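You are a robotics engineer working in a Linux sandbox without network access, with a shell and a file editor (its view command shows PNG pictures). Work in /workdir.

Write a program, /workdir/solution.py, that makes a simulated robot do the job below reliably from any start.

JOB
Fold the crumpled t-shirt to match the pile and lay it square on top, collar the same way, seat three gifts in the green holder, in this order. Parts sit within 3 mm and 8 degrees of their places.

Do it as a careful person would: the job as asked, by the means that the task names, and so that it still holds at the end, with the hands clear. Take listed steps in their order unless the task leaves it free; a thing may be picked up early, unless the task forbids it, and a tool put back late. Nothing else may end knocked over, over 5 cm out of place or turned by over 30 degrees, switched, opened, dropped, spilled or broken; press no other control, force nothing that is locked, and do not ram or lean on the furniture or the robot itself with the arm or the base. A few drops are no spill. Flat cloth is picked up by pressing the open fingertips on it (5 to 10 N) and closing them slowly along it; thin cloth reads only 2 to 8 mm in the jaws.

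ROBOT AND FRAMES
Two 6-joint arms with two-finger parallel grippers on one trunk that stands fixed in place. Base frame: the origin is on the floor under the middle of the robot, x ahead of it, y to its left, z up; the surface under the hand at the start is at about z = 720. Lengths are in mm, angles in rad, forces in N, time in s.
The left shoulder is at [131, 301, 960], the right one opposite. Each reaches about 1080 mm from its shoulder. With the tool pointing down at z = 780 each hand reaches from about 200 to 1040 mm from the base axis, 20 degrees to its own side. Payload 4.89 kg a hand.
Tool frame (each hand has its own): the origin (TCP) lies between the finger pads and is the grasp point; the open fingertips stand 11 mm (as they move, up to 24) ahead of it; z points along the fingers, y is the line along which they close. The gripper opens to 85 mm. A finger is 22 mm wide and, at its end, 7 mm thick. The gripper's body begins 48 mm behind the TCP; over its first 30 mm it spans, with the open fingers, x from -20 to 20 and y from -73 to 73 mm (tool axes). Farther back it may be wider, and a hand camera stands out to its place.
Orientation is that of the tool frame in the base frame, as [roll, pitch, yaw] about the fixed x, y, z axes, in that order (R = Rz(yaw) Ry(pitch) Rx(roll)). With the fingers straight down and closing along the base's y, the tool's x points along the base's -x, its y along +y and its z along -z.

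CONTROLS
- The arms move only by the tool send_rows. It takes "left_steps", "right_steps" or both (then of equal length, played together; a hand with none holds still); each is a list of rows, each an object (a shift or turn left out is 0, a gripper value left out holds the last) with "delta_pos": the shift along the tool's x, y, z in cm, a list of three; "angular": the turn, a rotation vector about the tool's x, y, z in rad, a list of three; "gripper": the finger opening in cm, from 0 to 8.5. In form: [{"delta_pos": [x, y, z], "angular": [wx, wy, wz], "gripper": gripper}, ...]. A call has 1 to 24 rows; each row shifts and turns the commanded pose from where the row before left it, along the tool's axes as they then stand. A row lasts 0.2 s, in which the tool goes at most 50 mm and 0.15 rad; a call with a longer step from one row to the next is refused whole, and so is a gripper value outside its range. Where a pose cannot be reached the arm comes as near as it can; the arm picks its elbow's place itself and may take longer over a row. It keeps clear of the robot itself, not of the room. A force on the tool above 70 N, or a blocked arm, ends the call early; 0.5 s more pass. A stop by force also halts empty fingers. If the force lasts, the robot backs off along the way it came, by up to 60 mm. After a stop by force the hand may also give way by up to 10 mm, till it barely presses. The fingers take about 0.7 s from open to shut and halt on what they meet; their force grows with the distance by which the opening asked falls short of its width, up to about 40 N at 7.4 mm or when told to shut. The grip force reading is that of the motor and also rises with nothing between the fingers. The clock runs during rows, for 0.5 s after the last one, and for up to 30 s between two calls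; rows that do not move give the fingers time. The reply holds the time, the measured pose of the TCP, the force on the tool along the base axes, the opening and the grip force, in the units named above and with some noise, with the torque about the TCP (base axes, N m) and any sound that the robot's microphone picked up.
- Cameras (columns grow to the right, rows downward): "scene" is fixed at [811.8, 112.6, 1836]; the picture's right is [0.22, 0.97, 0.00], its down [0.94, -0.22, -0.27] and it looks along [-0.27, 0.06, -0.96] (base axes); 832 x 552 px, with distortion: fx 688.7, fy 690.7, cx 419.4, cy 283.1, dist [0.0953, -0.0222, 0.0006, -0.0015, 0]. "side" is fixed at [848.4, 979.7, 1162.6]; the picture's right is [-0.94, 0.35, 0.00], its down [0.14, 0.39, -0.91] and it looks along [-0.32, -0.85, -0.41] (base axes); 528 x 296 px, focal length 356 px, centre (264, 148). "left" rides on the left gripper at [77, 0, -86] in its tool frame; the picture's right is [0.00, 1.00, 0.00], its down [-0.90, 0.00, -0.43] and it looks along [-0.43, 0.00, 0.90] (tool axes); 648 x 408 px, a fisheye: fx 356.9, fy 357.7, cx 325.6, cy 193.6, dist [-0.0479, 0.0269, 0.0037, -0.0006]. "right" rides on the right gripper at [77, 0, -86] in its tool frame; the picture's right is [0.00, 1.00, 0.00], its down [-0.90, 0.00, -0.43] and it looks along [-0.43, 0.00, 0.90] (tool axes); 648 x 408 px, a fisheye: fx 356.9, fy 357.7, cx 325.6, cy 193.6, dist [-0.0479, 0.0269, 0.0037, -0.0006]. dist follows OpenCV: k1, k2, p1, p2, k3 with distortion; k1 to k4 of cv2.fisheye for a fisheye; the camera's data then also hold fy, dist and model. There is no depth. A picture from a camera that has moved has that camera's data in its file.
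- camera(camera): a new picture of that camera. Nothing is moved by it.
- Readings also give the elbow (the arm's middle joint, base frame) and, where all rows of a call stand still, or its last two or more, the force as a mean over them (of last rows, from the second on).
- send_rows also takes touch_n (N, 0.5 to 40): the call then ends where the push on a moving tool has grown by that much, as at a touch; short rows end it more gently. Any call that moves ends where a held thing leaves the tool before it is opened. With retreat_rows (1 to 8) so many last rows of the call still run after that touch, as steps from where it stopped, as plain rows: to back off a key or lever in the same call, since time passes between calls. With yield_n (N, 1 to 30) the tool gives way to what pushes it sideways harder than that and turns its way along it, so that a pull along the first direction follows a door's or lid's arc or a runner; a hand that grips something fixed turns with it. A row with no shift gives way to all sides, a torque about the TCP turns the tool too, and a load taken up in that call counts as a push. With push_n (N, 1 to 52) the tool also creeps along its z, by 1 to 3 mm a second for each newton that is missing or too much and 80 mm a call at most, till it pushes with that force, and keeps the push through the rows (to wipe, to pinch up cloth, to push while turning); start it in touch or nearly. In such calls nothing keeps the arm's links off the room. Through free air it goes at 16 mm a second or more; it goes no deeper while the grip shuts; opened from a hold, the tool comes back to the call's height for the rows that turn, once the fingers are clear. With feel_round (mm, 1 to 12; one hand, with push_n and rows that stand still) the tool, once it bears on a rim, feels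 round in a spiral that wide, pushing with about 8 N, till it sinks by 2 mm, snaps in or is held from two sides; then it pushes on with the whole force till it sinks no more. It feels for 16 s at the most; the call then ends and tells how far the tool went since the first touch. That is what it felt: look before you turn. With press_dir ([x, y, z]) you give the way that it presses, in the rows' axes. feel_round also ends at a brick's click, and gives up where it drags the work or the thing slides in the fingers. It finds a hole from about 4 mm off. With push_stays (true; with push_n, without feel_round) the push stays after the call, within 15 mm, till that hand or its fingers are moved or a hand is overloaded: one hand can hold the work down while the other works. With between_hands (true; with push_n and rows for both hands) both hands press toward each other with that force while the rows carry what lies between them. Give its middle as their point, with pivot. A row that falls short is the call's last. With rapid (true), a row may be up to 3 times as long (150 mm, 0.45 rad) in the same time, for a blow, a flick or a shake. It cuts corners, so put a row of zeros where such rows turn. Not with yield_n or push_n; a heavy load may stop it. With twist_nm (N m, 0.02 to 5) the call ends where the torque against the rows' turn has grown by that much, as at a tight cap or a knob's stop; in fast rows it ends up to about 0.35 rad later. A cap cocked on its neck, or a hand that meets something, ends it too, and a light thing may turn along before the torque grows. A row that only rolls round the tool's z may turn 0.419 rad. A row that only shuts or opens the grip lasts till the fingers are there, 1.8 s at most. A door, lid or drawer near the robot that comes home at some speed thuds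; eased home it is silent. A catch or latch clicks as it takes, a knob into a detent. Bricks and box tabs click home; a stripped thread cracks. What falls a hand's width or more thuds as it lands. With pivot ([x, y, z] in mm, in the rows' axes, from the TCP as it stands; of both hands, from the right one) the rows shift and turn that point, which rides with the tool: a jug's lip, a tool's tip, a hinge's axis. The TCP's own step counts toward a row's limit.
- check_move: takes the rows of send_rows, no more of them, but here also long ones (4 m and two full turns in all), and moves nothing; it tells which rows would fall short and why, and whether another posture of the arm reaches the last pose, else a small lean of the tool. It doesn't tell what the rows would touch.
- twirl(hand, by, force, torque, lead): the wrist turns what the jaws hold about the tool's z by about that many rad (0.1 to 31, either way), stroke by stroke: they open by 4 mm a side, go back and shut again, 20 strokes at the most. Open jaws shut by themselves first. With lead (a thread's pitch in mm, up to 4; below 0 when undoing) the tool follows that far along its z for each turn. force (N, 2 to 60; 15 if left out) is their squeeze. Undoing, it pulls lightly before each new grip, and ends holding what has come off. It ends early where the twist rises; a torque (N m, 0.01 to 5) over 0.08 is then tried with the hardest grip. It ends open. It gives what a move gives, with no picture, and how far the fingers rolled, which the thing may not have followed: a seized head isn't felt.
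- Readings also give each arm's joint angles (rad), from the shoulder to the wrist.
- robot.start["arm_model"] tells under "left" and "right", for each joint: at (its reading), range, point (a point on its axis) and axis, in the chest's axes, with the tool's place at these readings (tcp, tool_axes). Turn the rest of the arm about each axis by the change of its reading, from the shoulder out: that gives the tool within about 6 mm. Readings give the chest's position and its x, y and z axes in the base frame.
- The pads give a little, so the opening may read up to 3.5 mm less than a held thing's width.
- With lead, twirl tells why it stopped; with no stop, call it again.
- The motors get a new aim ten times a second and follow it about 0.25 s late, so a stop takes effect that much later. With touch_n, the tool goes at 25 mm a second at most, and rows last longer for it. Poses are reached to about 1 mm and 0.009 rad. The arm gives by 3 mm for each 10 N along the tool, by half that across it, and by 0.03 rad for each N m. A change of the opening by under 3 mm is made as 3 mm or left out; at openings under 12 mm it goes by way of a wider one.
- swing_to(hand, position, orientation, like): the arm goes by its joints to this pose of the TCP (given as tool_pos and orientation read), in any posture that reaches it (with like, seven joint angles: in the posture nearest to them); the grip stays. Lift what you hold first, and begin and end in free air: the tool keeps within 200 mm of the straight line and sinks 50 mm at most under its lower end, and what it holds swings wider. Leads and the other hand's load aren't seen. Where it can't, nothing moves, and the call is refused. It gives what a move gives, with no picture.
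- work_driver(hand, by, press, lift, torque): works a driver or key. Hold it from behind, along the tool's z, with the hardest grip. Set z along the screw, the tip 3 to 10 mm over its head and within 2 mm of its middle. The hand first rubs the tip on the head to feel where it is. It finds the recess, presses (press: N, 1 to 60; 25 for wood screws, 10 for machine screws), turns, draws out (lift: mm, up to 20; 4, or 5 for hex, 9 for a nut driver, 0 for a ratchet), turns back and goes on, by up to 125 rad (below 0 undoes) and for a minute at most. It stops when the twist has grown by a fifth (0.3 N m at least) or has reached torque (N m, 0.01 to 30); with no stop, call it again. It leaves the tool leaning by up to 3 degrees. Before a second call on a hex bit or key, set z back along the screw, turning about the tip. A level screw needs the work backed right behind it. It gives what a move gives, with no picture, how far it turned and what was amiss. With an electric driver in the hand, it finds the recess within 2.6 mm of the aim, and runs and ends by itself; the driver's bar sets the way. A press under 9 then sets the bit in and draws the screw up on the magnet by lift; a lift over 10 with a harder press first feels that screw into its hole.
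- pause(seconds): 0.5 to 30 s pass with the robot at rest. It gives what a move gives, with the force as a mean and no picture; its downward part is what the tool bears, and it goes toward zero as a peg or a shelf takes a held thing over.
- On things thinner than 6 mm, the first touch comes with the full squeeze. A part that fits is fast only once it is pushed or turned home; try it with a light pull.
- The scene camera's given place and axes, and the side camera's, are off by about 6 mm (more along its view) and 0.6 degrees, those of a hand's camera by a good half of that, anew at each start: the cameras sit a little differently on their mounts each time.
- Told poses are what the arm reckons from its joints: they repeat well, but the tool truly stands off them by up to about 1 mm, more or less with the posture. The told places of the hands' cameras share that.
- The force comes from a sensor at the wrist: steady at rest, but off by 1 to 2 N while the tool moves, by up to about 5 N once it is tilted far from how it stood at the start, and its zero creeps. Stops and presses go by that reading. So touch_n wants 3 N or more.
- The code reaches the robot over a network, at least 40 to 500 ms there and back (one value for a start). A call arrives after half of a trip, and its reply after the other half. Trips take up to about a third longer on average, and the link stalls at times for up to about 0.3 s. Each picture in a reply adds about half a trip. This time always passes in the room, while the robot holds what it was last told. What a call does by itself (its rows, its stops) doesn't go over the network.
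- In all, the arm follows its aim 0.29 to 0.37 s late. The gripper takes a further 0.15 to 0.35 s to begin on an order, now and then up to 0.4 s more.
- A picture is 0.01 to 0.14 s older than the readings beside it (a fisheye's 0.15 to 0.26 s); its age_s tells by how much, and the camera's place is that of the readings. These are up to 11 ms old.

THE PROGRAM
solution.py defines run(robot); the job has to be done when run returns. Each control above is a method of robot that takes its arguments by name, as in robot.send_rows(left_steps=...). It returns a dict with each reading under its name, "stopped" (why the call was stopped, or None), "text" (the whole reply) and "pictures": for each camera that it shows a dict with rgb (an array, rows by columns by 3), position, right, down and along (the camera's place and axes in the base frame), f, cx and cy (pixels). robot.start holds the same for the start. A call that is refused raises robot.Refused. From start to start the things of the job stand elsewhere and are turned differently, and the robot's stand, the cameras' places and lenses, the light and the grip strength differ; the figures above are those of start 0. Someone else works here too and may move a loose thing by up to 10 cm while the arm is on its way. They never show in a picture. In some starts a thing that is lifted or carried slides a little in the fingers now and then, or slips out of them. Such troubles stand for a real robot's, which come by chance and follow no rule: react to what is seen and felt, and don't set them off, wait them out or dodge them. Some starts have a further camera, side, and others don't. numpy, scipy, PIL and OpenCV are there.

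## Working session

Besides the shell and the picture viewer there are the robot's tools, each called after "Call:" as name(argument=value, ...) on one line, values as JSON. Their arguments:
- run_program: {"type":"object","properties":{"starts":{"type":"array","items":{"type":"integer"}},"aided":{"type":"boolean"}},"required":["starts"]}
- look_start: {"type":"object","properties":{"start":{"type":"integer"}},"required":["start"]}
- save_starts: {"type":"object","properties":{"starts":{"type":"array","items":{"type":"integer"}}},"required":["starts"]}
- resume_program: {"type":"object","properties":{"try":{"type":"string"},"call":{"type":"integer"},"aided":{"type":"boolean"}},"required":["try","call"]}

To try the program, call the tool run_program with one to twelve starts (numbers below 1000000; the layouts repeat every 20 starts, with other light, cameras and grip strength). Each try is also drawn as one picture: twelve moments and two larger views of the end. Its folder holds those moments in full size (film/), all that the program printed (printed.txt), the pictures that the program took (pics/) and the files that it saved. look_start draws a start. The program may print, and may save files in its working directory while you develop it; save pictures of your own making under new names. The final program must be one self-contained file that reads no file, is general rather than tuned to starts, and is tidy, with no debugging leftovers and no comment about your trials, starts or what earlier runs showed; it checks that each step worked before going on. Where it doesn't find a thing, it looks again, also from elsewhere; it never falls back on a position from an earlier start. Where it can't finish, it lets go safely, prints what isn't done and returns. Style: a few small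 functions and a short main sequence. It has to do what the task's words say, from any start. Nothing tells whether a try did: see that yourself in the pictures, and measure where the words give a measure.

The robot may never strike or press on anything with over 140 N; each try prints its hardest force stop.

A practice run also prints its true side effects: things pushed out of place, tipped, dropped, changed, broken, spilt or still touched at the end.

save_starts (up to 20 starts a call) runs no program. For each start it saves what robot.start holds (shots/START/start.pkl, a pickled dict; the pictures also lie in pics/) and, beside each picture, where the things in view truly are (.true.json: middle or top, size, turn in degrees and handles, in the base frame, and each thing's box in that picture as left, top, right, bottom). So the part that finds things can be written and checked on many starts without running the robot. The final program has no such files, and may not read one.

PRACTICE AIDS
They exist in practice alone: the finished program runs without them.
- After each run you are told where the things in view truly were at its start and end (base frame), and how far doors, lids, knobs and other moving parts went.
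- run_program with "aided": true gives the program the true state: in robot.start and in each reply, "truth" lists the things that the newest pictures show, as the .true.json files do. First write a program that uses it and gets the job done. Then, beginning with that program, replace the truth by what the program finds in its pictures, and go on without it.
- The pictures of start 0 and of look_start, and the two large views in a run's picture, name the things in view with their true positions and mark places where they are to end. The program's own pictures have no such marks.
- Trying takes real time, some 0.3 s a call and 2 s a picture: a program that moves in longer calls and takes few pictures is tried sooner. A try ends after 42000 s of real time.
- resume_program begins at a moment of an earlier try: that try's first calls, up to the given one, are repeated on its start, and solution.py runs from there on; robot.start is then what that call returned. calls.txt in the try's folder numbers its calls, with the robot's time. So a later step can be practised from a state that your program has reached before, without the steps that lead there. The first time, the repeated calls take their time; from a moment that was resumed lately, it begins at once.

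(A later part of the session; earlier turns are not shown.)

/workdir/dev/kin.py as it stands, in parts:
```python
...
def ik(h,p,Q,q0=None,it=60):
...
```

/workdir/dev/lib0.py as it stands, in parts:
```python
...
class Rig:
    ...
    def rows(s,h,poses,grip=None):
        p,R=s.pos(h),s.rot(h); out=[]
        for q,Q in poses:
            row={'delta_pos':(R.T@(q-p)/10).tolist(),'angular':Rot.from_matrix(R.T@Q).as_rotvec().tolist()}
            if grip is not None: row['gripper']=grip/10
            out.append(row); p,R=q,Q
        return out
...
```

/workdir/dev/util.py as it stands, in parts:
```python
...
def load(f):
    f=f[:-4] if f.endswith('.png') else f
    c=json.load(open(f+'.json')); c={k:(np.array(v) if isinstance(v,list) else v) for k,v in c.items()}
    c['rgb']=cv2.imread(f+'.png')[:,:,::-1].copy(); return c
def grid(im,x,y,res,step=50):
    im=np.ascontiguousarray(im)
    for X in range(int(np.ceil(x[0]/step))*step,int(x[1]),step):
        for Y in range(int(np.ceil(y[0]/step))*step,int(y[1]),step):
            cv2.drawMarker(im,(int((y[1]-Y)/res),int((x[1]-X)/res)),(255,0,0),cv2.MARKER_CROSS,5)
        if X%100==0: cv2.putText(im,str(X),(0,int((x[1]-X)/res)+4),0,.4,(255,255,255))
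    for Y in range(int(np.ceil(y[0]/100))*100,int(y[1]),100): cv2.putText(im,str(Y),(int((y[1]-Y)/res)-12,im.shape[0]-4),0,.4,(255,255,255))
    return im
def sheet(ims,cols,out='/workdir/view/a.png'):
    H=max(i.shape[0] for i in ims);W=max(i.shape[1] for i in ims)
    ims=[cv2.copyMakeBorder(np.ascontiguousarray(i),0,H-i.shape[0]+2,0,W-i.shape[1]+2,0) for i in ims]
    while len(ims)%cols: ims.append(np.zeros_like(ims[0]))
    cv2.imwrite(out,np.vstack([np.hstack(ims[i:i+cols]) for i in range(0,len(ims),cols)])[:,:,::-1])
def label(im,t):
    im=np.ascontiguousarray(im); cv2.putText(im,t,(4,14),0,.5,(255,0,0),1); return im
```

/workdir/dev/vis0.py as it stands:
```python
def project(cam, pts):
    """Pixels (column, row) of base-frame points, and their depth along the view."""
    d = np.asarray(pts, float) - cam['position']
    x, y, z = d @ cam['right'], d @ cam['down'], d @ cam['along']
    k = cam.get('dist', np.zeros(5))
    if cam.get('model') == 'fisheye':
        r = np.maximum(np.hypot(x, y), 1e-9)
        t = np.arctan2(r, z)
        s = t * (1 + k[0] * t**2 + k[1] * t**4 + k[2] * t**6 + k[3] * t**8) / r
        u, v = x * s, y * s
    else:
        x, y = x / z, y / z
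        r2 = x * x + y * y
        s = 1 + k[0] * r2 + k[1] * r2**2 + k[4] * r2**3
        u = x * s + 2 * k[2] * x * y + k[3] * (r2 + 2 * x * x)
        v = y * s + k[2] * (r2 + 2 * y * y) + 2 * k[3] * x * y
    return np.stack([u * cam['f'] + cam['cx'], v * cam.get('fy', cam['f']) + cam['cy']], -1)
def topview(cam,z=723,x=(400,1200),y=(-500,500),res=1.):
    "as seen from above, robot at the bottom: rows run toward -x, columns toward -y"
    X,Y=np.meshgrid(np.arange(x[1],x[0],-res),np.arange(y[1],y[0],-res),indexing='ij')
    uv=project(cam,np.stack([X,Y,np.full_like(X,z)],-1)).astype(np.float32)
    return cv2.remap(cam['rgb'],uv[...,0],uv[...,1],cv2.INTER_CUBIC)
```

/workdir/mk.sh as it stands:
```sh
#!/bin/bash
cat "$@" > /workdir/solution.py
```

```bash
cd /workdir; python3 - <<'E'
import sys; sys.path.insert(0,'/workdir/dev')
from util import *
A=[];B=[]
for s in (1,3,5,15,17,2):
    f=[x for x in sorted(glob.glob(f'runs/004_start{s}/pics/*right.png')) if '/000_' not in x]
    A.append(label(cv2.resize(load(f[0])['rgb'][::-1,::-1][:,220:430],None,fx=1.4,fy=1.4),str(s)))
    B.append(label(load(f[1])['rgb'][::-1,::-1][:,100:548].copy(),str(s)))
sheet(A,6,'view/a.png'); sheet(B,3,'view/b.png')
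E
```

```text
(no output)
```

View /workdir/view/a.png

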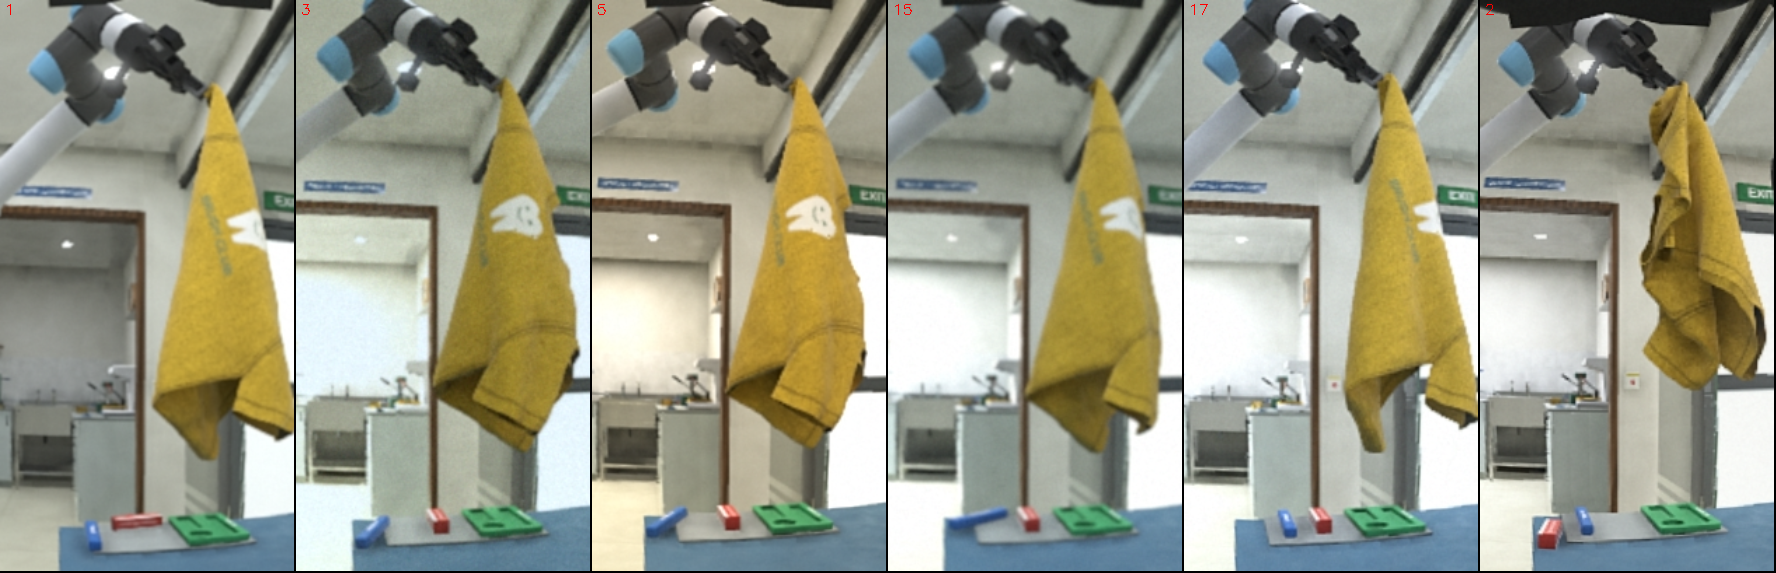

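View /workdir/view/b.png

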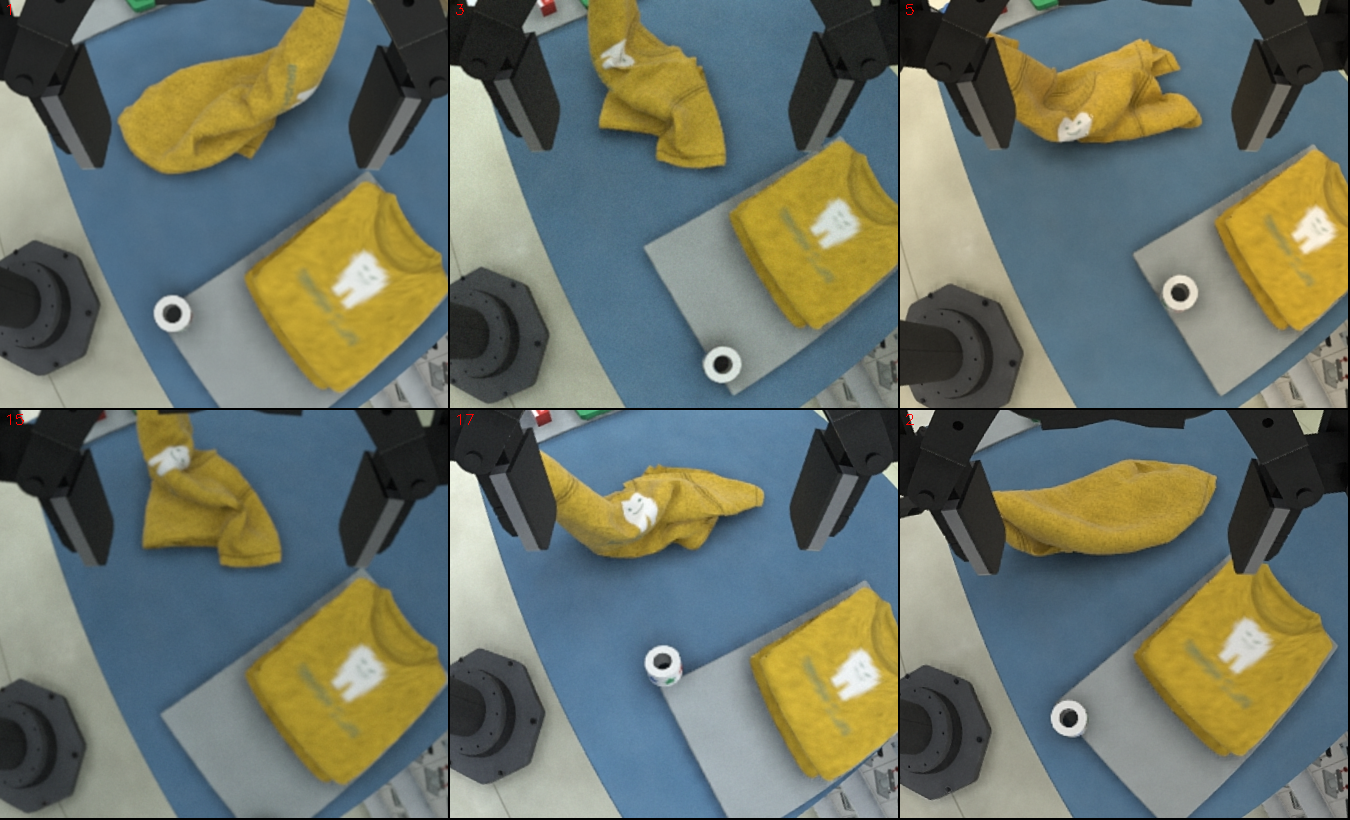

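```bash
cd /workdir; cat > dev/lib1.py <<'E'
import time, pickle, os
import numpy as np, cv2
from scipy.spatial.transform import Rotation as Rot, Slerp
HANDS=('left','right')
DOWN=np.diag([-1.,1.,-1.])
LOG=open('log.txt','w')
def log(*a):
    print(*[np.round(x,1) if isinstance(x,(np.ndarray,float)) else x for x in a],file=LOG,flush=True)
def down(yaw=0.,tilt=0.,roll=0.):
    return Rot.from_euler('ZYX',[yaw,-tilt,roll],degrees=True).as_matrix()@DOWN
def V(*a): return np.array(a,float)
def unit(v): return v/np.linalg.norm(v)
class Rig:
    def __init__(s,robot):
        s.robot=robot; s.r=robot.start; s.n=0; s.t0=time.time()
        s.shirt=next((t for t in s.r.get('truth',[]) if t['name']=='yellow t-shirt'),None)
    def pos(s,h): return np.array(s.r[h+'_tool_pos'],float)
    def rot(s,h): return Rot.from_euler('xyz',s.r[h+'_orientation']).as_matrix()
    def corner(s,i): return np.array(s.shirt['own_corners'][i])
    def call(s,name,**k):
        r=getattr(s.robot,name)(**k); s.n+=1
        if 'left_tool_pos' in r: s.r=r
        I=lambda v:' '.join(f'{x:.0f}' for x in v)
        msg=f"#{s.n} {name[:4]} T{time.time()-s.t0:.0f} c{r.get('clock') or ''} {(r.get('stopped') or '')[:70]}"
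        if name!='camera':
            for h in HANDS:
                if h+'_steps' in k or k.get('hand')==h: msg+=f" {h[0].upper()}[{I(s.pos(h))}] F[{I(s.r[h+'_ft_force'])}] w{s.r[h+'_width']}"
            extra=[l for l in r['text'].split('\n') if not l.startswith(('left','right','chest','clock','stopped'))]
            if extra: msg+=' !! '+' '.join(extra)[:200]
        for t in r.get('truth',[]):
            if t['name']=='yellow t-shirt' and 'own_corners' in t:
                s.shirt=t; msg+=' | '+' | '.join(I(c) for c in t['own_corners'])+f" | n {I(t['neck'])} o{t['lies_open']} top{t['top_z']:.0f}"
        log(msg)
        return r
    def look(s,c,name=None):
        p=s.call('camera',camera=c)['pictures'][c]
        if name: pickle.dump((p,s.shirt,{h:(s.pos(h),s.rot(h)) for h in HANDS}),open(f'p_{name}.pkl','wb'))
        return p
    def move(s,speed=230.,grip=None,opts={},**ways):
        """ways: hand -> waypoint or list of waypoints; waypoint = pos or (pos, rot)"""
        P={};Q={}
        for h,w in ways.items():
            w=w if isinstance(w,list) else [w]
            P[h]=[s.pos(h)];Q[h]=[s.rot(h)]
            for a in w:
                p,R=a if isinstance(a,tuple) else (a,Q[h][-1])
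                P[h].append(np.array(p,float));Q[h].append(R)
            P[h]=np.array(P[h]);Q[h]=Rot.from_matrix(Q[h])
        cost=np.max([np.maximum(np.linalg.norm(np.diff(P[h],axis=0),axis=1),340*(Q[h][:-1].inv()*Q[h][1:]).magnitude()) for h in P],axis=0)+1e-3
        knots=np.r_[0,np.cumsum(cost)]
        ramp=3
        n=max(1,int(np.ceil(knots[-1]/(speed*.2)))+(ramp-1 if knots[-1]>speed*.2 else 0))
        if 24<n<=40: n=24
        w=np.minimum(np.minimum(np.arange(1,n+1),np.arange(n,0,-1)),ramp).astype(float)
        at=np.minimum(np.cumsum(w)/w.sum()*knots[-1],knots[-1])
        rapid=np.diff(np.r_[0,at]).max()>49.5
        path={h:(np.stack([np.interp(at,knots,P[h][:,i]) for i in range(3)],1),Slerp(knots,Q[h])(at).as_matrix()) for h in P}
        for i in range(0,n,24):
            steps={}
            for h in P:
                p,R=(s.pos(h),s.rot(h)) if i==0 else (path[h][0][i-1],path[h][1][i-1]); rows=[]
                for q,T in zip(path[h][0][i:i+24],path[h][1][i:i+24]):
                    row={'delta_pos':(R.T@(q-p)/10).tolist(),'angular':Rot.from_matrix(R.T@T).as_rotvec().tolist()}
                    gw=grip.get(h) if isinstance(grip,dict) else grip
                    if gw is not None: row['gripper']=gw/10
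                    rows.append(row); p,R=q,T
                steps[h+'_steps']=rows
            r=s.call('send_rows',**steps,**opts,**({'rapid':True} if rapid else {}))
            if r['stopped']: break
        return r
    def grip(s,hands,w,**k):
        return s.call('send_rows',**{h+'_steps':[{'gripper':w/10}] for h in hands},**k)
def layout(robot):
    p=np.array(robot.start['left_tool_pos']+robot.start['right_tool_pos'])
    d=[np.linalg.norm(p-np.array(s['left_tool_pos']+s['right_tool_pos'])) for s in (pickle.load(open(f'/workdir/shots/{i}/start.pkl','rb')) for i in range(20))]
    return int(np.argmin(d))
E
cat > dev/e.py <<'E'
def run(robot):
    g=Rig(robot); v=layout(robot); log('layout',v,time.ctime())
    span={1:455,3:430,5:400,10:370,15:445,17:415}[v]
    c=np.array(g.shirt['centre']); c[2]=0; x0=c[0]-202; yc=c[1]
    p=c+[-52,116,0]; yaw=-29; op=26
    g.move(left=[(p+[0,0,800],down(yaw)),p+[0,0,750]],right=[(V(x0,yc-420,1020),down(70,75))]*2,grip={'left':op,'right':85},speed=400)
    g.grip(['left'],0,push_n=7)
    H=V(x0+130,yc,1440)
    g.move(left=(H,down(-30,40)))
    g.look('right','a0');g.look('right','a1')
    g.move(right=(V(x0+220,yc-330,980),down(105,75)),speed=400)
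    g.look('right','b0');g.look('right','b1')
    t=g.corner(2); d=unit((t-H)*[1,1,0]); log('tip dir',d)
    yaw=np.clip(np.degrees(np.arctan2(-d[1],-d[0])),50,115); R=down(yaw,90)
    g.move(right=(t+[0,0,16]-R[:,2]*90,R),grip=60,speed=300)
    g.look('right','c0')
    t=g.corner(2)
    g.move(right=t+[0,0,16]-R[:,2]*8)
    g.look('right','d0')
    g.grip(['right'],0)
    g.look('right','d1')
    xs=x0+300
    g.move(left=[(V(x0+200,yc+120,1330),down(-50,20)),(V(xs,yc+span/2,1160),down(-90,0,20))],
           right=[(V(x0+200,yc-150,1090),down(90,45)),(V(xs,yc-span/2,1160),down(90,0,-20))])
    g.call('pause',seconds=.5)
    g.look('right','e0');g.look('side','e1');g.look('scene','e2')
    W=[(x0+430,1110),(x0+400,1040),(x0+100,790),(x0+85,765)]
    g.move(left=[(V(x,yc+span/2,z),down(-90,0,r)) for (x,z),r in zip(W,(30,30,0,0))],right=[(V(x,yc-span/2,z),down(90,0,-r)) for (x,z),r in zip(W,(30,30,0,0))],speed=200)
    g.look('scene','f0');g.look('right','f1');g.look('left','f2')
    g.grip(HANDS,40)
    g.move(left=(V(x0+200,yc+150,1150),down(-90,-5)),right=(V(x0+100,yc-350,1000),down(45,0)),grip=85,speed=400)
    g.look('left','g0');g.look('scene','g1');g.look('right','g2')
E
./mk.sh dev/lib1.py dev/vis0.py dev/e.py
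python3 - <<'E'
import sys; sys.path.insert(0,'/workdir/dev')
from kin import *
os_=__import__('os'); os_.chdir('/tmp'); exec(open('/workdir/dev/lib1.py').read())
print(down(-90,0,30)[:,2], down(90,0,-30)[:,2])
for x0,yc in ((555,106),(555,-95),(455,-95)):
    for h,s in (('left',1),('right',-1)):
        print(x0,yc,h,[np.round(ik(h,V(x,yc+s*228,z),down(-90*s,0,r*s))[1]) for x,z,r in ((x0+300,1160,20),(x0+430,1110,30),(x0+400,1040,30),(x0+100,790,0))],np.round(ik(h,V(x0+300,yc+s*228,1160),down(-90*s,0,20*s))[0],2))
E
```

```text
[ 5.00000000e-01  1.11022302e-16 -8.66025404e-01] [ 5.00000000e-01 -1.11022302e-16 -8.66025404e-01]
555 106 left [np.float64(0.0), np.float64(0.0), np.float64(0.0), np.float64(0.0)] [-0.07  0.54  0.    0.95  1.84  1.55 -1.63]
555 106 right [np.float64(0.0), np.float64(57.0), np.float64(0.0), np.float64(0.0)] [ 0.22  0.72  0.    0.65  1.72  1.65 -1.36]
555 -95 left [np.float64(0.0), np.float64(9.0), np.float64(0.0), np.float64(0.0)] [ 0.21  0.71  0.    0.68  1.73  1.64 -1.38]
555 -95 right [np.float64(0.0), np.float64(0.0), np.float64(0.0), np.float64(0.0)] [-0.05  0.55  0.    0.95  1.84  1.55 -1.62]
455 -95 left [np.float64(0.0), np.float64(0.0), np.float64(0.0), np.float64(0.0)] [ 0.24  0.43  0.    1.12  1.89  1.65 -1.35]
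455 -95 right [np.float64(0.0), np.float64(0.0), np.float64(0.0), np.float64(0.0)] [-0.06  0.28  0.    1.32  1.96  1.55 -1.63]
```

Call:
run_program(starts=[1,3,5,10,15,17], aided=true)

```text
start 1: the program ran to its end; ended at 32 s after 28 calls; force stops 0; side effects: none; picture: runs/005_start1/film.png
truly, at the start (base frame, mm): yellow t-shirt middle [657.0, -94.0, 742.0], its own corners (two of the hem, then the upper outer ends) [[606.0, -117.0, 723.0], [661.0, -88.0, 722.0], [690.0, -156.0, 721.0], [613.0, 21.0, 721.0]], the middle of its top edge [702.0, -59.0, 722.0], 22% lying open; toothbrush case middle [494.0, 244.0, 739.0], turned -91.0 degrees; toothpaste middle [588.0, 321.0, 742.0], turned 13.0 degrees; sticker roll middle [489.0, -342.0, 741.0], turned -156.0 degrees; gift board middle [640.0, 272.0, 724.0], turned -90.0 degrees; gift holder middle [720.0, 272.0, 735.0], turned -90.0 degrees
truly, at the end (base frame, mm): yellow t-shirt middle [657.0, -123.0, 725.0], its own corners (two of the hem, then the upper outer ends) [[877.0, 6.0, 722.0], [837.0, -306.0, 729.0], [559.0, -341.0, 733.0], [564.0, 131.0, 732.0]], the middle of its top edge [657.0, -108.0, 726.0], 75% lying open; toothbrush case middle [494.0, 244.0, 739.0], turned -91.0 degrees; toothpaste middle [588.0, 321.0, 742.0], turned 13.0 degrees; sticker roll middle [489.0, -342.0, 741.0], turned -156.0 degrees; folded yellow t-shirt middle [694.0, -422.0, 759.0], turned -85.0 degrees; t-shirt board middle [646.0, -423.0, 724.0], turned -86.0 degrees; folded yellow t-shirt middle [695.0, -416.0, 738.0], turned -87.0 degrees

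start 3: the program ran to its end; ended at 48 s after 28 calls; force stops 0; side effects: none; picture: runs/005_start3/film.png
truly, at the start (base frame, mm): yellow t-shirt middle [707.0, 6.0, 742.0], its own corners (two of the hem, then the upper outer ends) [[656.0, -17.0, 723.0], [711.0, 12.0, 722.0], [740.0, -56.0, 721.0], [663.0, 121.0, 721.0]], the middle of its top edge [752.0, 41.0, 722.0], 22% lying open; toothbrush case middle [520.0, 326.0, 736.0], turned -109.0 degrees; toothpaste middle [645.0, 372.0, 742.0], turned -90.0 degrees; sticker roll middle [603.0, -353.0, 741.0], turned 119.0 degrees; gift board middle [690.0, 372.0, 724.0], turned -90.0 degrees; gift holder middle [770.0, 372.0, 735.0], turned -90.0 degrees; t-shirt board middle [765.0, -289.0, 724.0], turned -89.0 degrees; folded yellow t-shirt middle [813.0, -292.0, 759.0], turned -88.0 degrees; folded yellow t-shirt middle [811.0, -288.0, 738.0], turned -91.0 degrees
truly, at the end (base frame, mm): yellow t-shirt middle [711.0, -22.0, 726.0], its own corners (two of the hem, then the upper outer ends) [[933.0, 102.0, 722.0], [892.0, -191.0, 741.0], [584.0, -231.0, 742.0], [616.0, 221.0, 727.0]], the middle of its top edge [711.0, -12.0, 726.0], 73% lying open; toothbrush case middle [520.0, 326.0, 736.0], turned -109.0 degrees; toothpaste middle [645.0, 372.0, 742.0], turned -90.0 degrees; sticker roll middle [603.0, -353.0, 741.0], turned 119.0 degrees; folded yellow t-shirt middle [813.0, -292.0, 759.0], turned -88.0 degrees; t-shirt board middle [765.0, -289.0, 724.0], turned -89.0 degrees; folded yellow t-shirt middle [811.0, -288.0, 738.0], turned -91.0 degrees

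start 5: the program ran to its end; ended at 35 s after 28 calls; force stops 0; side effects: none; picture: runs/005_start5/film.png
truly, at the start (base frame, mm): yellow t-shirt middle [657.0, 106.0, 742.0], its own corners (two of the hem, then the upper outer ends) [[606.0, 83.0, 723.0], [661.0, 112.0, 722.0], [690.0, 44.0, 721.0], [613.0, 221.0, 721.0]], the middle of its top edge [702.0, 141.0, 722.0], 22% lying open; toothbrush case middle [476.0, 464.0, 737.0], turned -117.0 degrees; toothpaste middle [595.0, 472.0, 742.0], turned -90.0 degrees; sticker roll middle [602.0, -194.0, 741.0], turned 124.0 degrees; gift board middle [640.0, 472.0, 724.0], turned -90.0 degrees; t-shirt board middle [753.0, -223.0, 724.0], turned -89.0 degrees; folded yellow t-shirt middle [801.0, -226.0, 759.0], turned -88.0 degrees; folded yellow t-shirt middle [799.0, -222.0, 738.0], turned -90.0 degrees; gift holder middle [720.0, 472.0, 735.0], turned -90.0 degrees
truly, at the end (base frame, mm): yellow t-shirt middle [668.0, 88.0, 726.0], its own corners (two of the hem, then the upper outer ends) [[849.0, 210.0, 722.0], [852.0, -93.0, 727.0], [543.0, -122.0, 739.0], [576.0, 318.0, 735.0]], the middle of its top edge [665.0, 94.0, 726.0], 73% lying open; toothbrush case middle [476.0, 464.0, 737.0], turned -117.0 degrees; toothpaste middle [595.0, 472.0, 742.0], turned -90.0 degrees; sticker roll middle [602.0, -194.0, 741.0], turned 124.0 degrees; t-shirt board middle [753.0, -223.0, 724.0], turned -89.0 degrees; folded yellow t-shirt middle [801.0, -226.0, 759.0], turned -88.0 degrees; folded yellow t-shirt middle [799.0, -222.0, 738.0], turned -90.0 degrees

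start 10: the program ran to its end; ended at 35 s after 28 calls; force stops 0; side effects: none; picture: runs/005_start10/film.png
truly, at the start (base frame, mm): yellow t-shirt middle [707.0, 105.0, 742.0], its own corners (two of the hem, then the upper outer ends) [[656.0, 82.0, 723.0], [711.0, 111.0, 722.0], [740.0, 44.0, 721.0], [663.0, 221.0, 721.0]], the middle of its top edge [753.0, 141.0, 722.0], 22% lying open; toothbrush case middle [580.0, 472.0, 739.0], turned -90.0 degrees; toothpaste middle [645.0, 472.0, 742.0], turned -90.0 degrees; sticker roll middle [550.0, -320.0, 739.0], turned 128.0 degrees; gift board middle [690.0, 472.0, 724.0], turned -90.0 degrees; gift holder middle [770.0, 472.0, 735.0], turned -90.0 degrees
truly, at the end (base frame, mm): yellow t-shirt middle [725.0, 80.0, 729.0], its own corners (two of the hem, then the upper outer ends) [[926.0, 193.0, 721.0], [873.0, -120.0, 729.0], [595.0, -108.0, 731.0], [604.0, 293.0, 727.0]], the middle of its top edge [735.0, 94.0, 726.0], 67% lying open; toothbrush case middle [580.0, 472.0, 739.0], turned -90.0 degrees; toothpaste middle [645.0, 472.0, 742.0], turned -90.0 degrees; sticker roll middle [550.0, -320.0, 739.0], turned 128.0 degrees; folded yellow t-shirt middle [779.0, -245.0, 759.0], turned -91.0 degrees; t-shirt board middle [731.0, -240.0, 724.0], turned -92.0 degrees; folded yellow t-shirt middle [777.0, -244.0, 738.0], turned -94.0 degrees

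start 15: the program ran to its end; ended at 43 s after 28 calls; force stops 0; side effects: none; picture: runs/005_start15/film.png
truly, at the start (base frame, mm): yellow t-shirt middle [757.0, 5.0, 742.0], its own corners (two of the hem, then the upper outer ends) [[706.0, -18.0, 723.0], [761.0, 11.0, 722.0], [790.0, -56.0, 721.0], [713.0, 121.0, 721.0]], the middle of its top edge [803.0, 41.0, 722.0], 22% lying open; toothbrush case middle [602.0, 399.0, 739.0], turned -139.0 degrees; toothpaste middle [695.0, 372.0, 742.0], turned -90.0 degrees; sticker roll middle [608.0, -427.0, 741.0], turned -153.0 degrees; folded yellow t-shirt middle [803.0, -317.0, 759.0], turned -82.0 degrees; t-shirt board middle [755.0, -320.0, 724.0], turned -83.0 degrees; folded yellow t-shirt middle [803.0, -309.0, 738.0], turned -85.0 degrees; gift board middle [740.0, 372.0, 724.0], turned -90.0 degrees; gift holder middle [820.0, 372.0, 735.0], turned -90.0 degrees
truly, at the end (base frame, mm): yellow t-shirt middle [754.0, -21.0, 726.0], its own corners (two of the hem, then the upper outer ends) [[970.0, 113.0, 722.0], [939.0, -198.0, 730.0], [649.0, -238.0, 749.0], [657.0, 220.0, 732.0]], the middle of its top edge [755.0, -12.0, 726.0], 74% lying open; toothbrush case middle [602.0, 399.0, 739.0], turned -139.0 degrees; toothpaste middle [695.0, 372.0, 742.0], turned -90.0 degrees; sticker roll middle [608.0, -427.0, 741.0], turned -153.0 degrees; folded yellow t-shirt middle [803.0, -317.0, 759.0], turned -82.0 degrees; t-shirt board middle [755.0, -320.0, 724.0], turned -83.0 degrees; folded yellow t-shirt middle [803.0, -309.0, 738.0], turned -85.0 degrees

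start 17: the program ran to its end; ended at 49 s after 28 calls; force stops 0; side effects: none; picture: runs/005_start17/film.png
truly, at the start (base frame, mm): yellow t-shirt middle [657.0, -95.0, 742.0], its own corners (two of the hem, then the upper outer ends) [[606.0, -118.0, 723.0], [661.0, -89.0, 722.0], [689.0, -156.0, 721.0], [613.0, 21.0, 721.0]], the middle of its top edge [702.0, -59.0, 722.0], 22% lying open; toothbrush case middle [530.0, 272.0, 739.0], turned -90.0 degrees; toothpaste middle [595.0, 272.0, 742.0], turned -90.0 degrees; sticker roll middle [563.0, -315.0, 737.0], turned -159.0 degrees; gift board middle [640.0, 272.0, 724.0], turned -90.0 degrees; gift holder middle [720.0, 272.0, 735.0], turned -90.0 degrees
truly, at the end (base frame, mm): yellow t-shirt middle [663.0, -126.0, 727.0], its own corners (two of the hem, then the upper outer ends) [[874.0, 9.0, 722.0], [847.0, -300.0, 731.0], [601.0, -351.0, 750.0], [563.0, 108.0, 733.0]], the middle of its top edge [658.0, -115.0, 726.0], 73% lying open; toothbrush case middle [530.0, 272.0, 739.0], turned -90.0 degrees; toothpaste middle [595.0, 272.0, 742.0], turned -90.0 degrees; sticker roll middle [564.0, -315.0, 737.0], turned -156.0 degrees; folded yellow t-shirt middle [757.0, -454.0, 759.0], turned -93.0 degrees; t-shirt board middle [709.0, -448.0, 724.0], turned -94.0 degrees; folded yellow t-shirt middle [755.0, -453.0, 738.0], turned -95.0 degrees
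```

```bash
cd /workdir; grep -v came runs/005_start1/log.txt | cut -c1-230; cat >> dev/util.py <<'E'
def pk(run,name): return pickle.load(open(f'/workdir/runs/{run}/p_{name}.pkl','rb'))
E
python3 - <<'E'
import sys; sys.path.insert(0,'/workdir/dev')
from util import *
A=[];B=[]
for s in (1,15,3,17,5,10):
    p,t,_=pk(f'005_start{s}','g0'); c=t['centre']
    x=(c[0]-230,c[0]+270);y=(c[1]-300,c[1]+300)
    A.append(label(grid(topview(p,724,x,y,1.),x,y,1.),str(s)))
    B.append(label(pk(f'005_start{s}','e1')[0]['rgb'].copy(),str(s)))
for n in ('c0','d0','e0'): B.append(cv2.resize(pk('005_start1',n)[0]['rgb'],(528,332)))
sheet(A,3,'view/a.png'); sheet(B,3,'view/b.png')
E
```

```text
layout 1 Fri Jan  1 03:38:59 2027
#1 send T7 c2.9  L[605 21 750] F[0 0 0] w25.6 R[456 -514 1020] F[1 -1 1] w85.1 | 606 -117 723 | 661 -88 722 | 690 -156 721 | 613 21 721 | n 702 -59 722 o0.22 top785
#2 send T45 c5.0  L[606 22 746] F[0 -1 6] w1.6 | 606 -117 723 | 661 -88 722 | 690 -156 721 | 614 18 720 | n 703 -59 722 o0.22 top785
#3 send T127 c9.3  L[586 -96 1438] F[-0 0 -2] w1.6 | 634 -117 1055 | 579 -74 903 | 672 -124 939 | 606 -105 1419 | n 616 -42 1167 o0.15 top1425
#6 send T157 c11.4  R[675 -423 981] F[-0 -1 1] w85.1 | 631 -129 1056 | 572 -90 903 | 686 -125 940 | 606 -105 1419 | n 608 -49 1165 o0.15 top1425
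tip dir [ 1.  -0.3 -0. ]
#9 send T178 c13.6  R[722 -214 958] F[0 -1 1] w60.5 | 631 -126 1055 | 569 -85 903 | 687 -119 941 | 606 -105 1419 | n 608 -46 1166 o0.15 top1425
#11 send T197 c15.4  R[691 -127 956] F[-0 -1 1] w60.5 | 628 -118 1054 | 564 -89 903 | 684 -94 940 | 605 -105 1419 | n 599 -44 1167 o0.14 top1425
#13 send T223 c17.9  R[691 -127 956] F[-0 -1 1] w3.2 | 638 -108 1054 | 561 -95 902 | 681 -90 938 | 605 -106 1419 | n 588 -46 1167 o0.13 top1425
#15 send T289 c21.8  L[755 132 1160] F[-0 0 -0] w1.3 R[755 -321 1160] F[1 0 0] w2.9 | 780 0 794 | 774 -295 829 | 767 -340 1125 | 764 122 1132 | n 772 -110 1015 o0.17 top1158
#16 paus T316 c22.9  | 766 1 793 | 760 -297 829 | 767 -340 1125 | 764 122 1132 | n 770 -110 1014 o0.17 top1158
#20 send T418 c27.6  L[541 134 764] F[0 0 0] w0.6 R[542 -320 765] F[0 1 -0] w2.9 | 877 6 722 | 837 -306 729 | 553 -339 733 | 544 124 736 | n 657 -108 726 o0.74 top762
#24 send T441 c29.4  L[541 134 764] F[0 -0 0] w40.0 R[542 -320 765] F[0 0 -0] w40.0 | 877 6 722 | 837 -306 729 | 559 -341 733 | 564 131 732 | n 657 -108 726 o0.75 top744
#25 send T446 c31.9  L[655 56 1150] F[0 0 -0] w85.1 R[555 -444 999] F[0 0 -0] w85.1 | 877 6 722 | 837 -306 729 | 559 -341 733 | 564 131 732 | n 657 -108 726 o0.75 top744
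```

View /workdir/view/a.png

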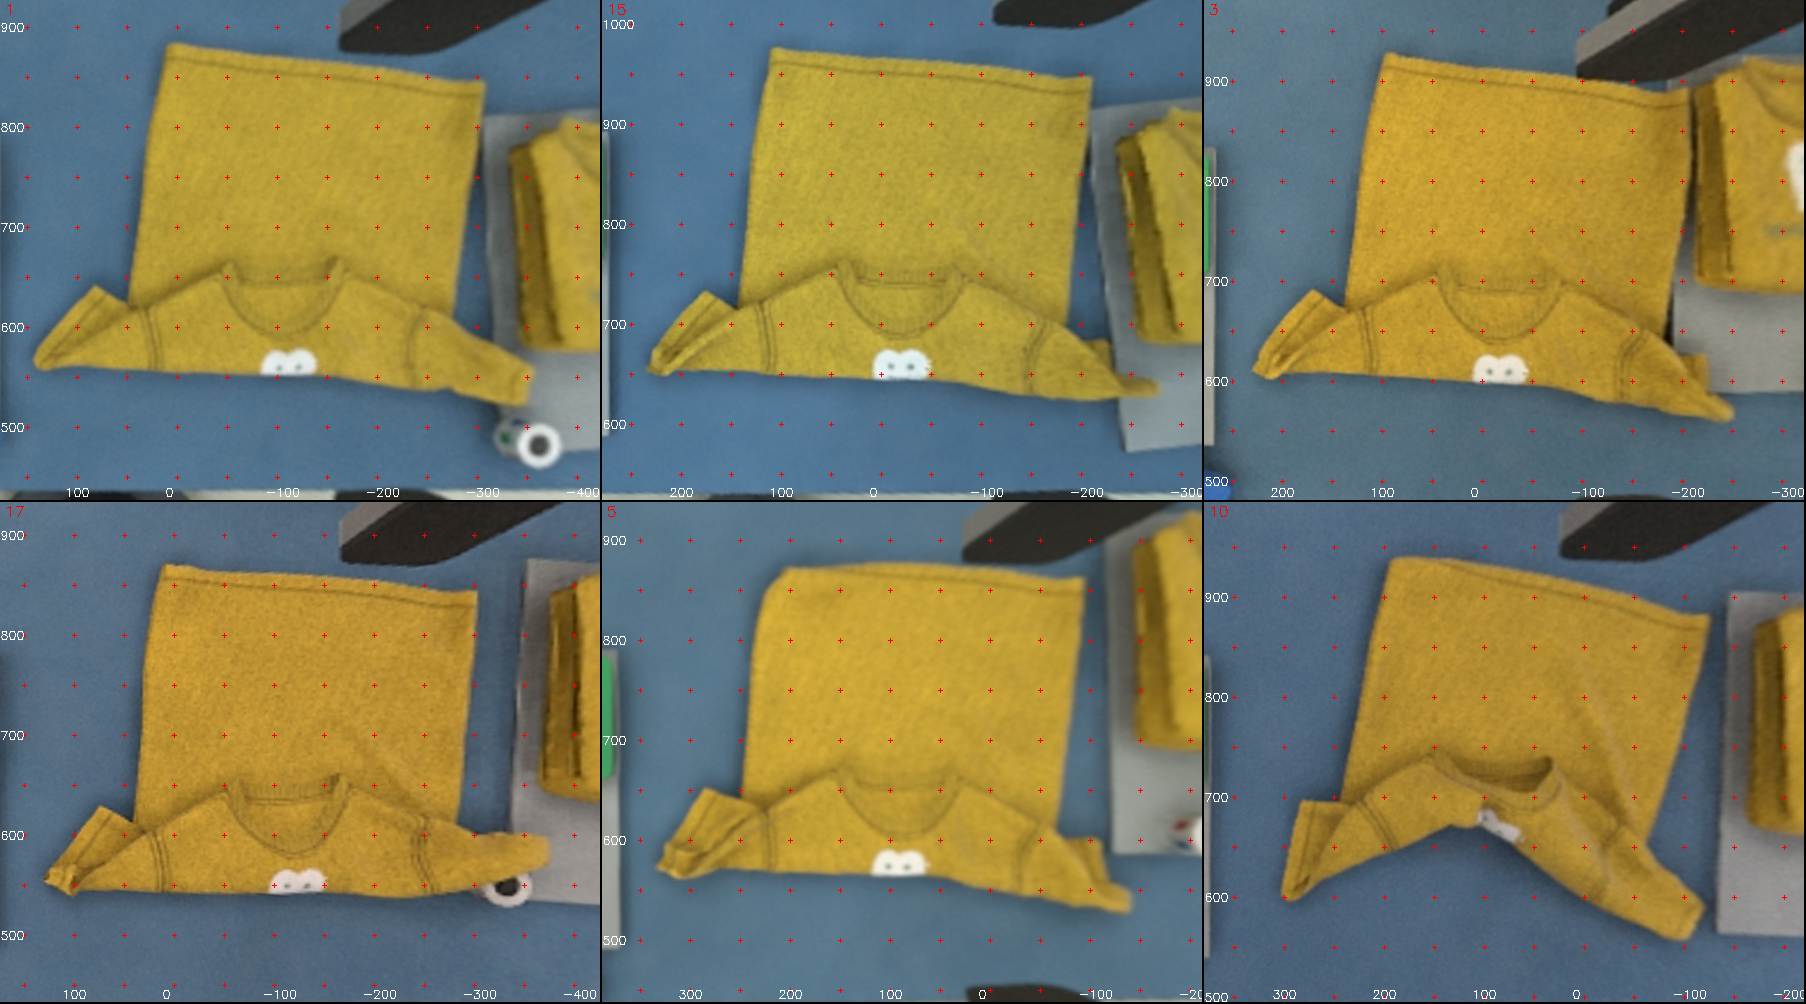

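View /workdir/view/b.png

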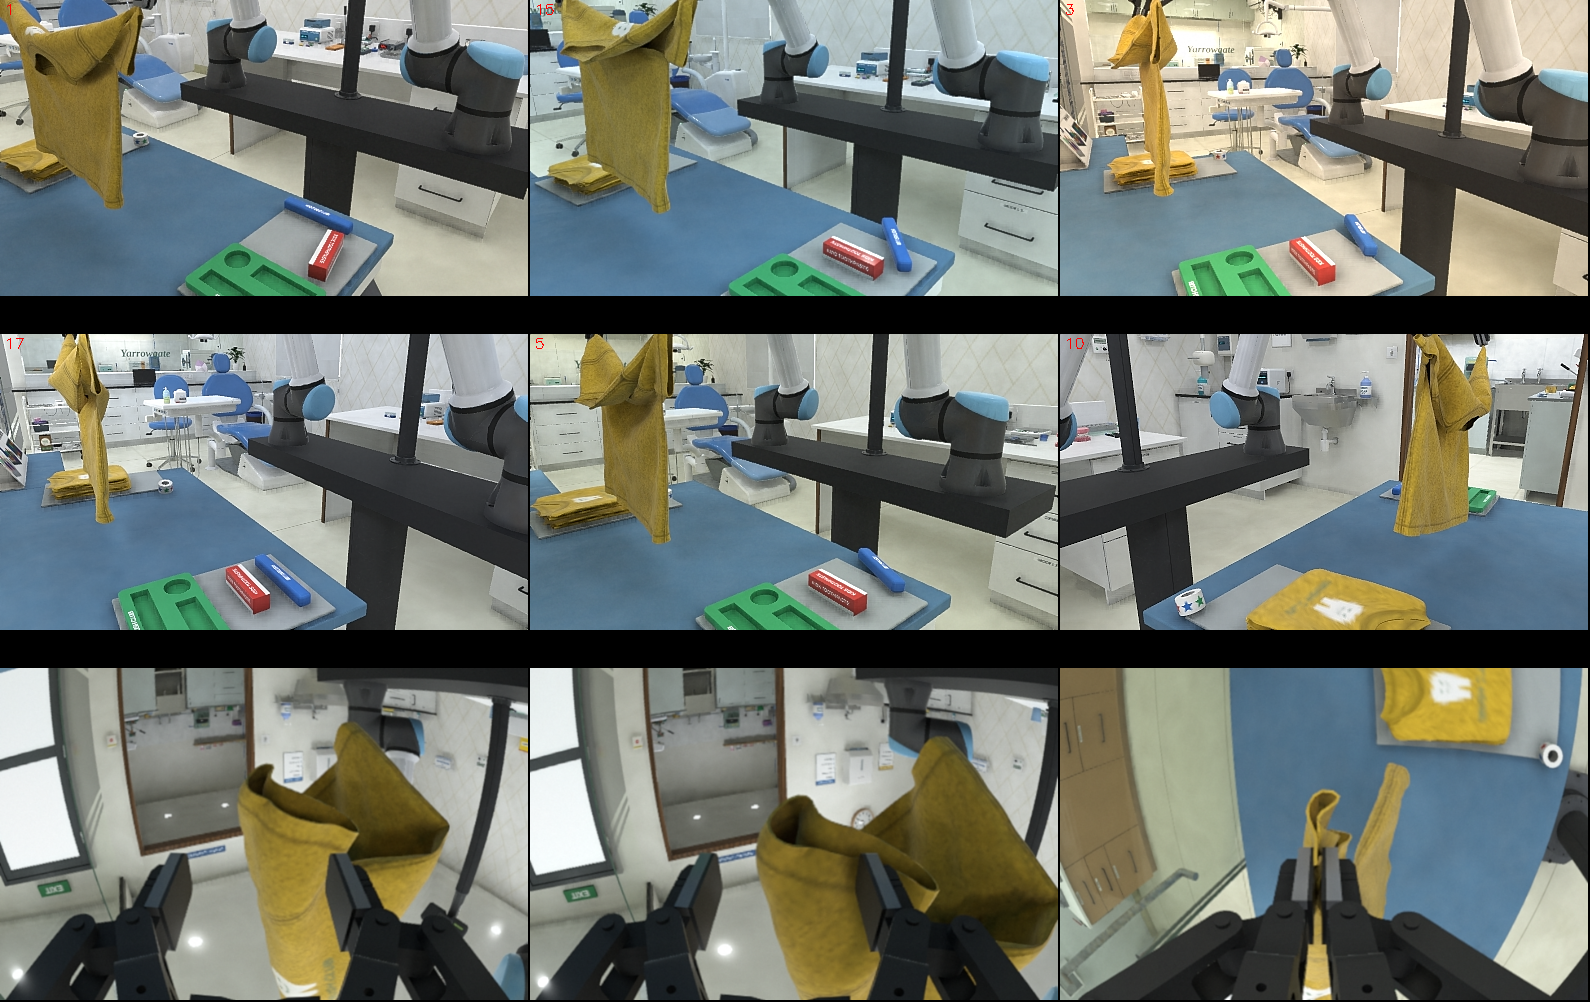

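```bash
cd /tmp; python3 - <<'E'
import sys; sys.path.insert(0,'/workdir/dev')
from kin import *
exec(open('/workdir/dev/lib1.py').read())
for z in (722,780,900,1030,1150,1300,1420):
    out=[]
    for t in (0,10,20,30,40,50,60):
        q=None;best=0
        for r in range(500,1250,10):
            a=np.radians(-25); R=down(-25+np.degrees(np.arcsin(133/r)),t)
            q,e=ik('left',V(60+r*np.cos(a),420+r*np.sin(a),z)-R[:,2]*24,R,q)
            if e<1 and q[3]>.3: best=r
            elif best: break
        out.append(best)
    print(z,out)
E
```

```text
722 [910, 960, 1000, 1030, 1050, 1070, 1070]
780 [910, 950, 1000, 1030, 1060, 1070, 1080]
900 [890, 940, 980, 1020, 1060, 1080, 1090]
1030 [840, 890, 950, 990, 1030, 1060, 1080]
1150 [770, 830, 890, 940, 990, 1030, 1060]
1300 [640, 710, 780, 840, 900, 950, 990]
1420 [0, 550, 640, 720, 800, 860, 910]
```

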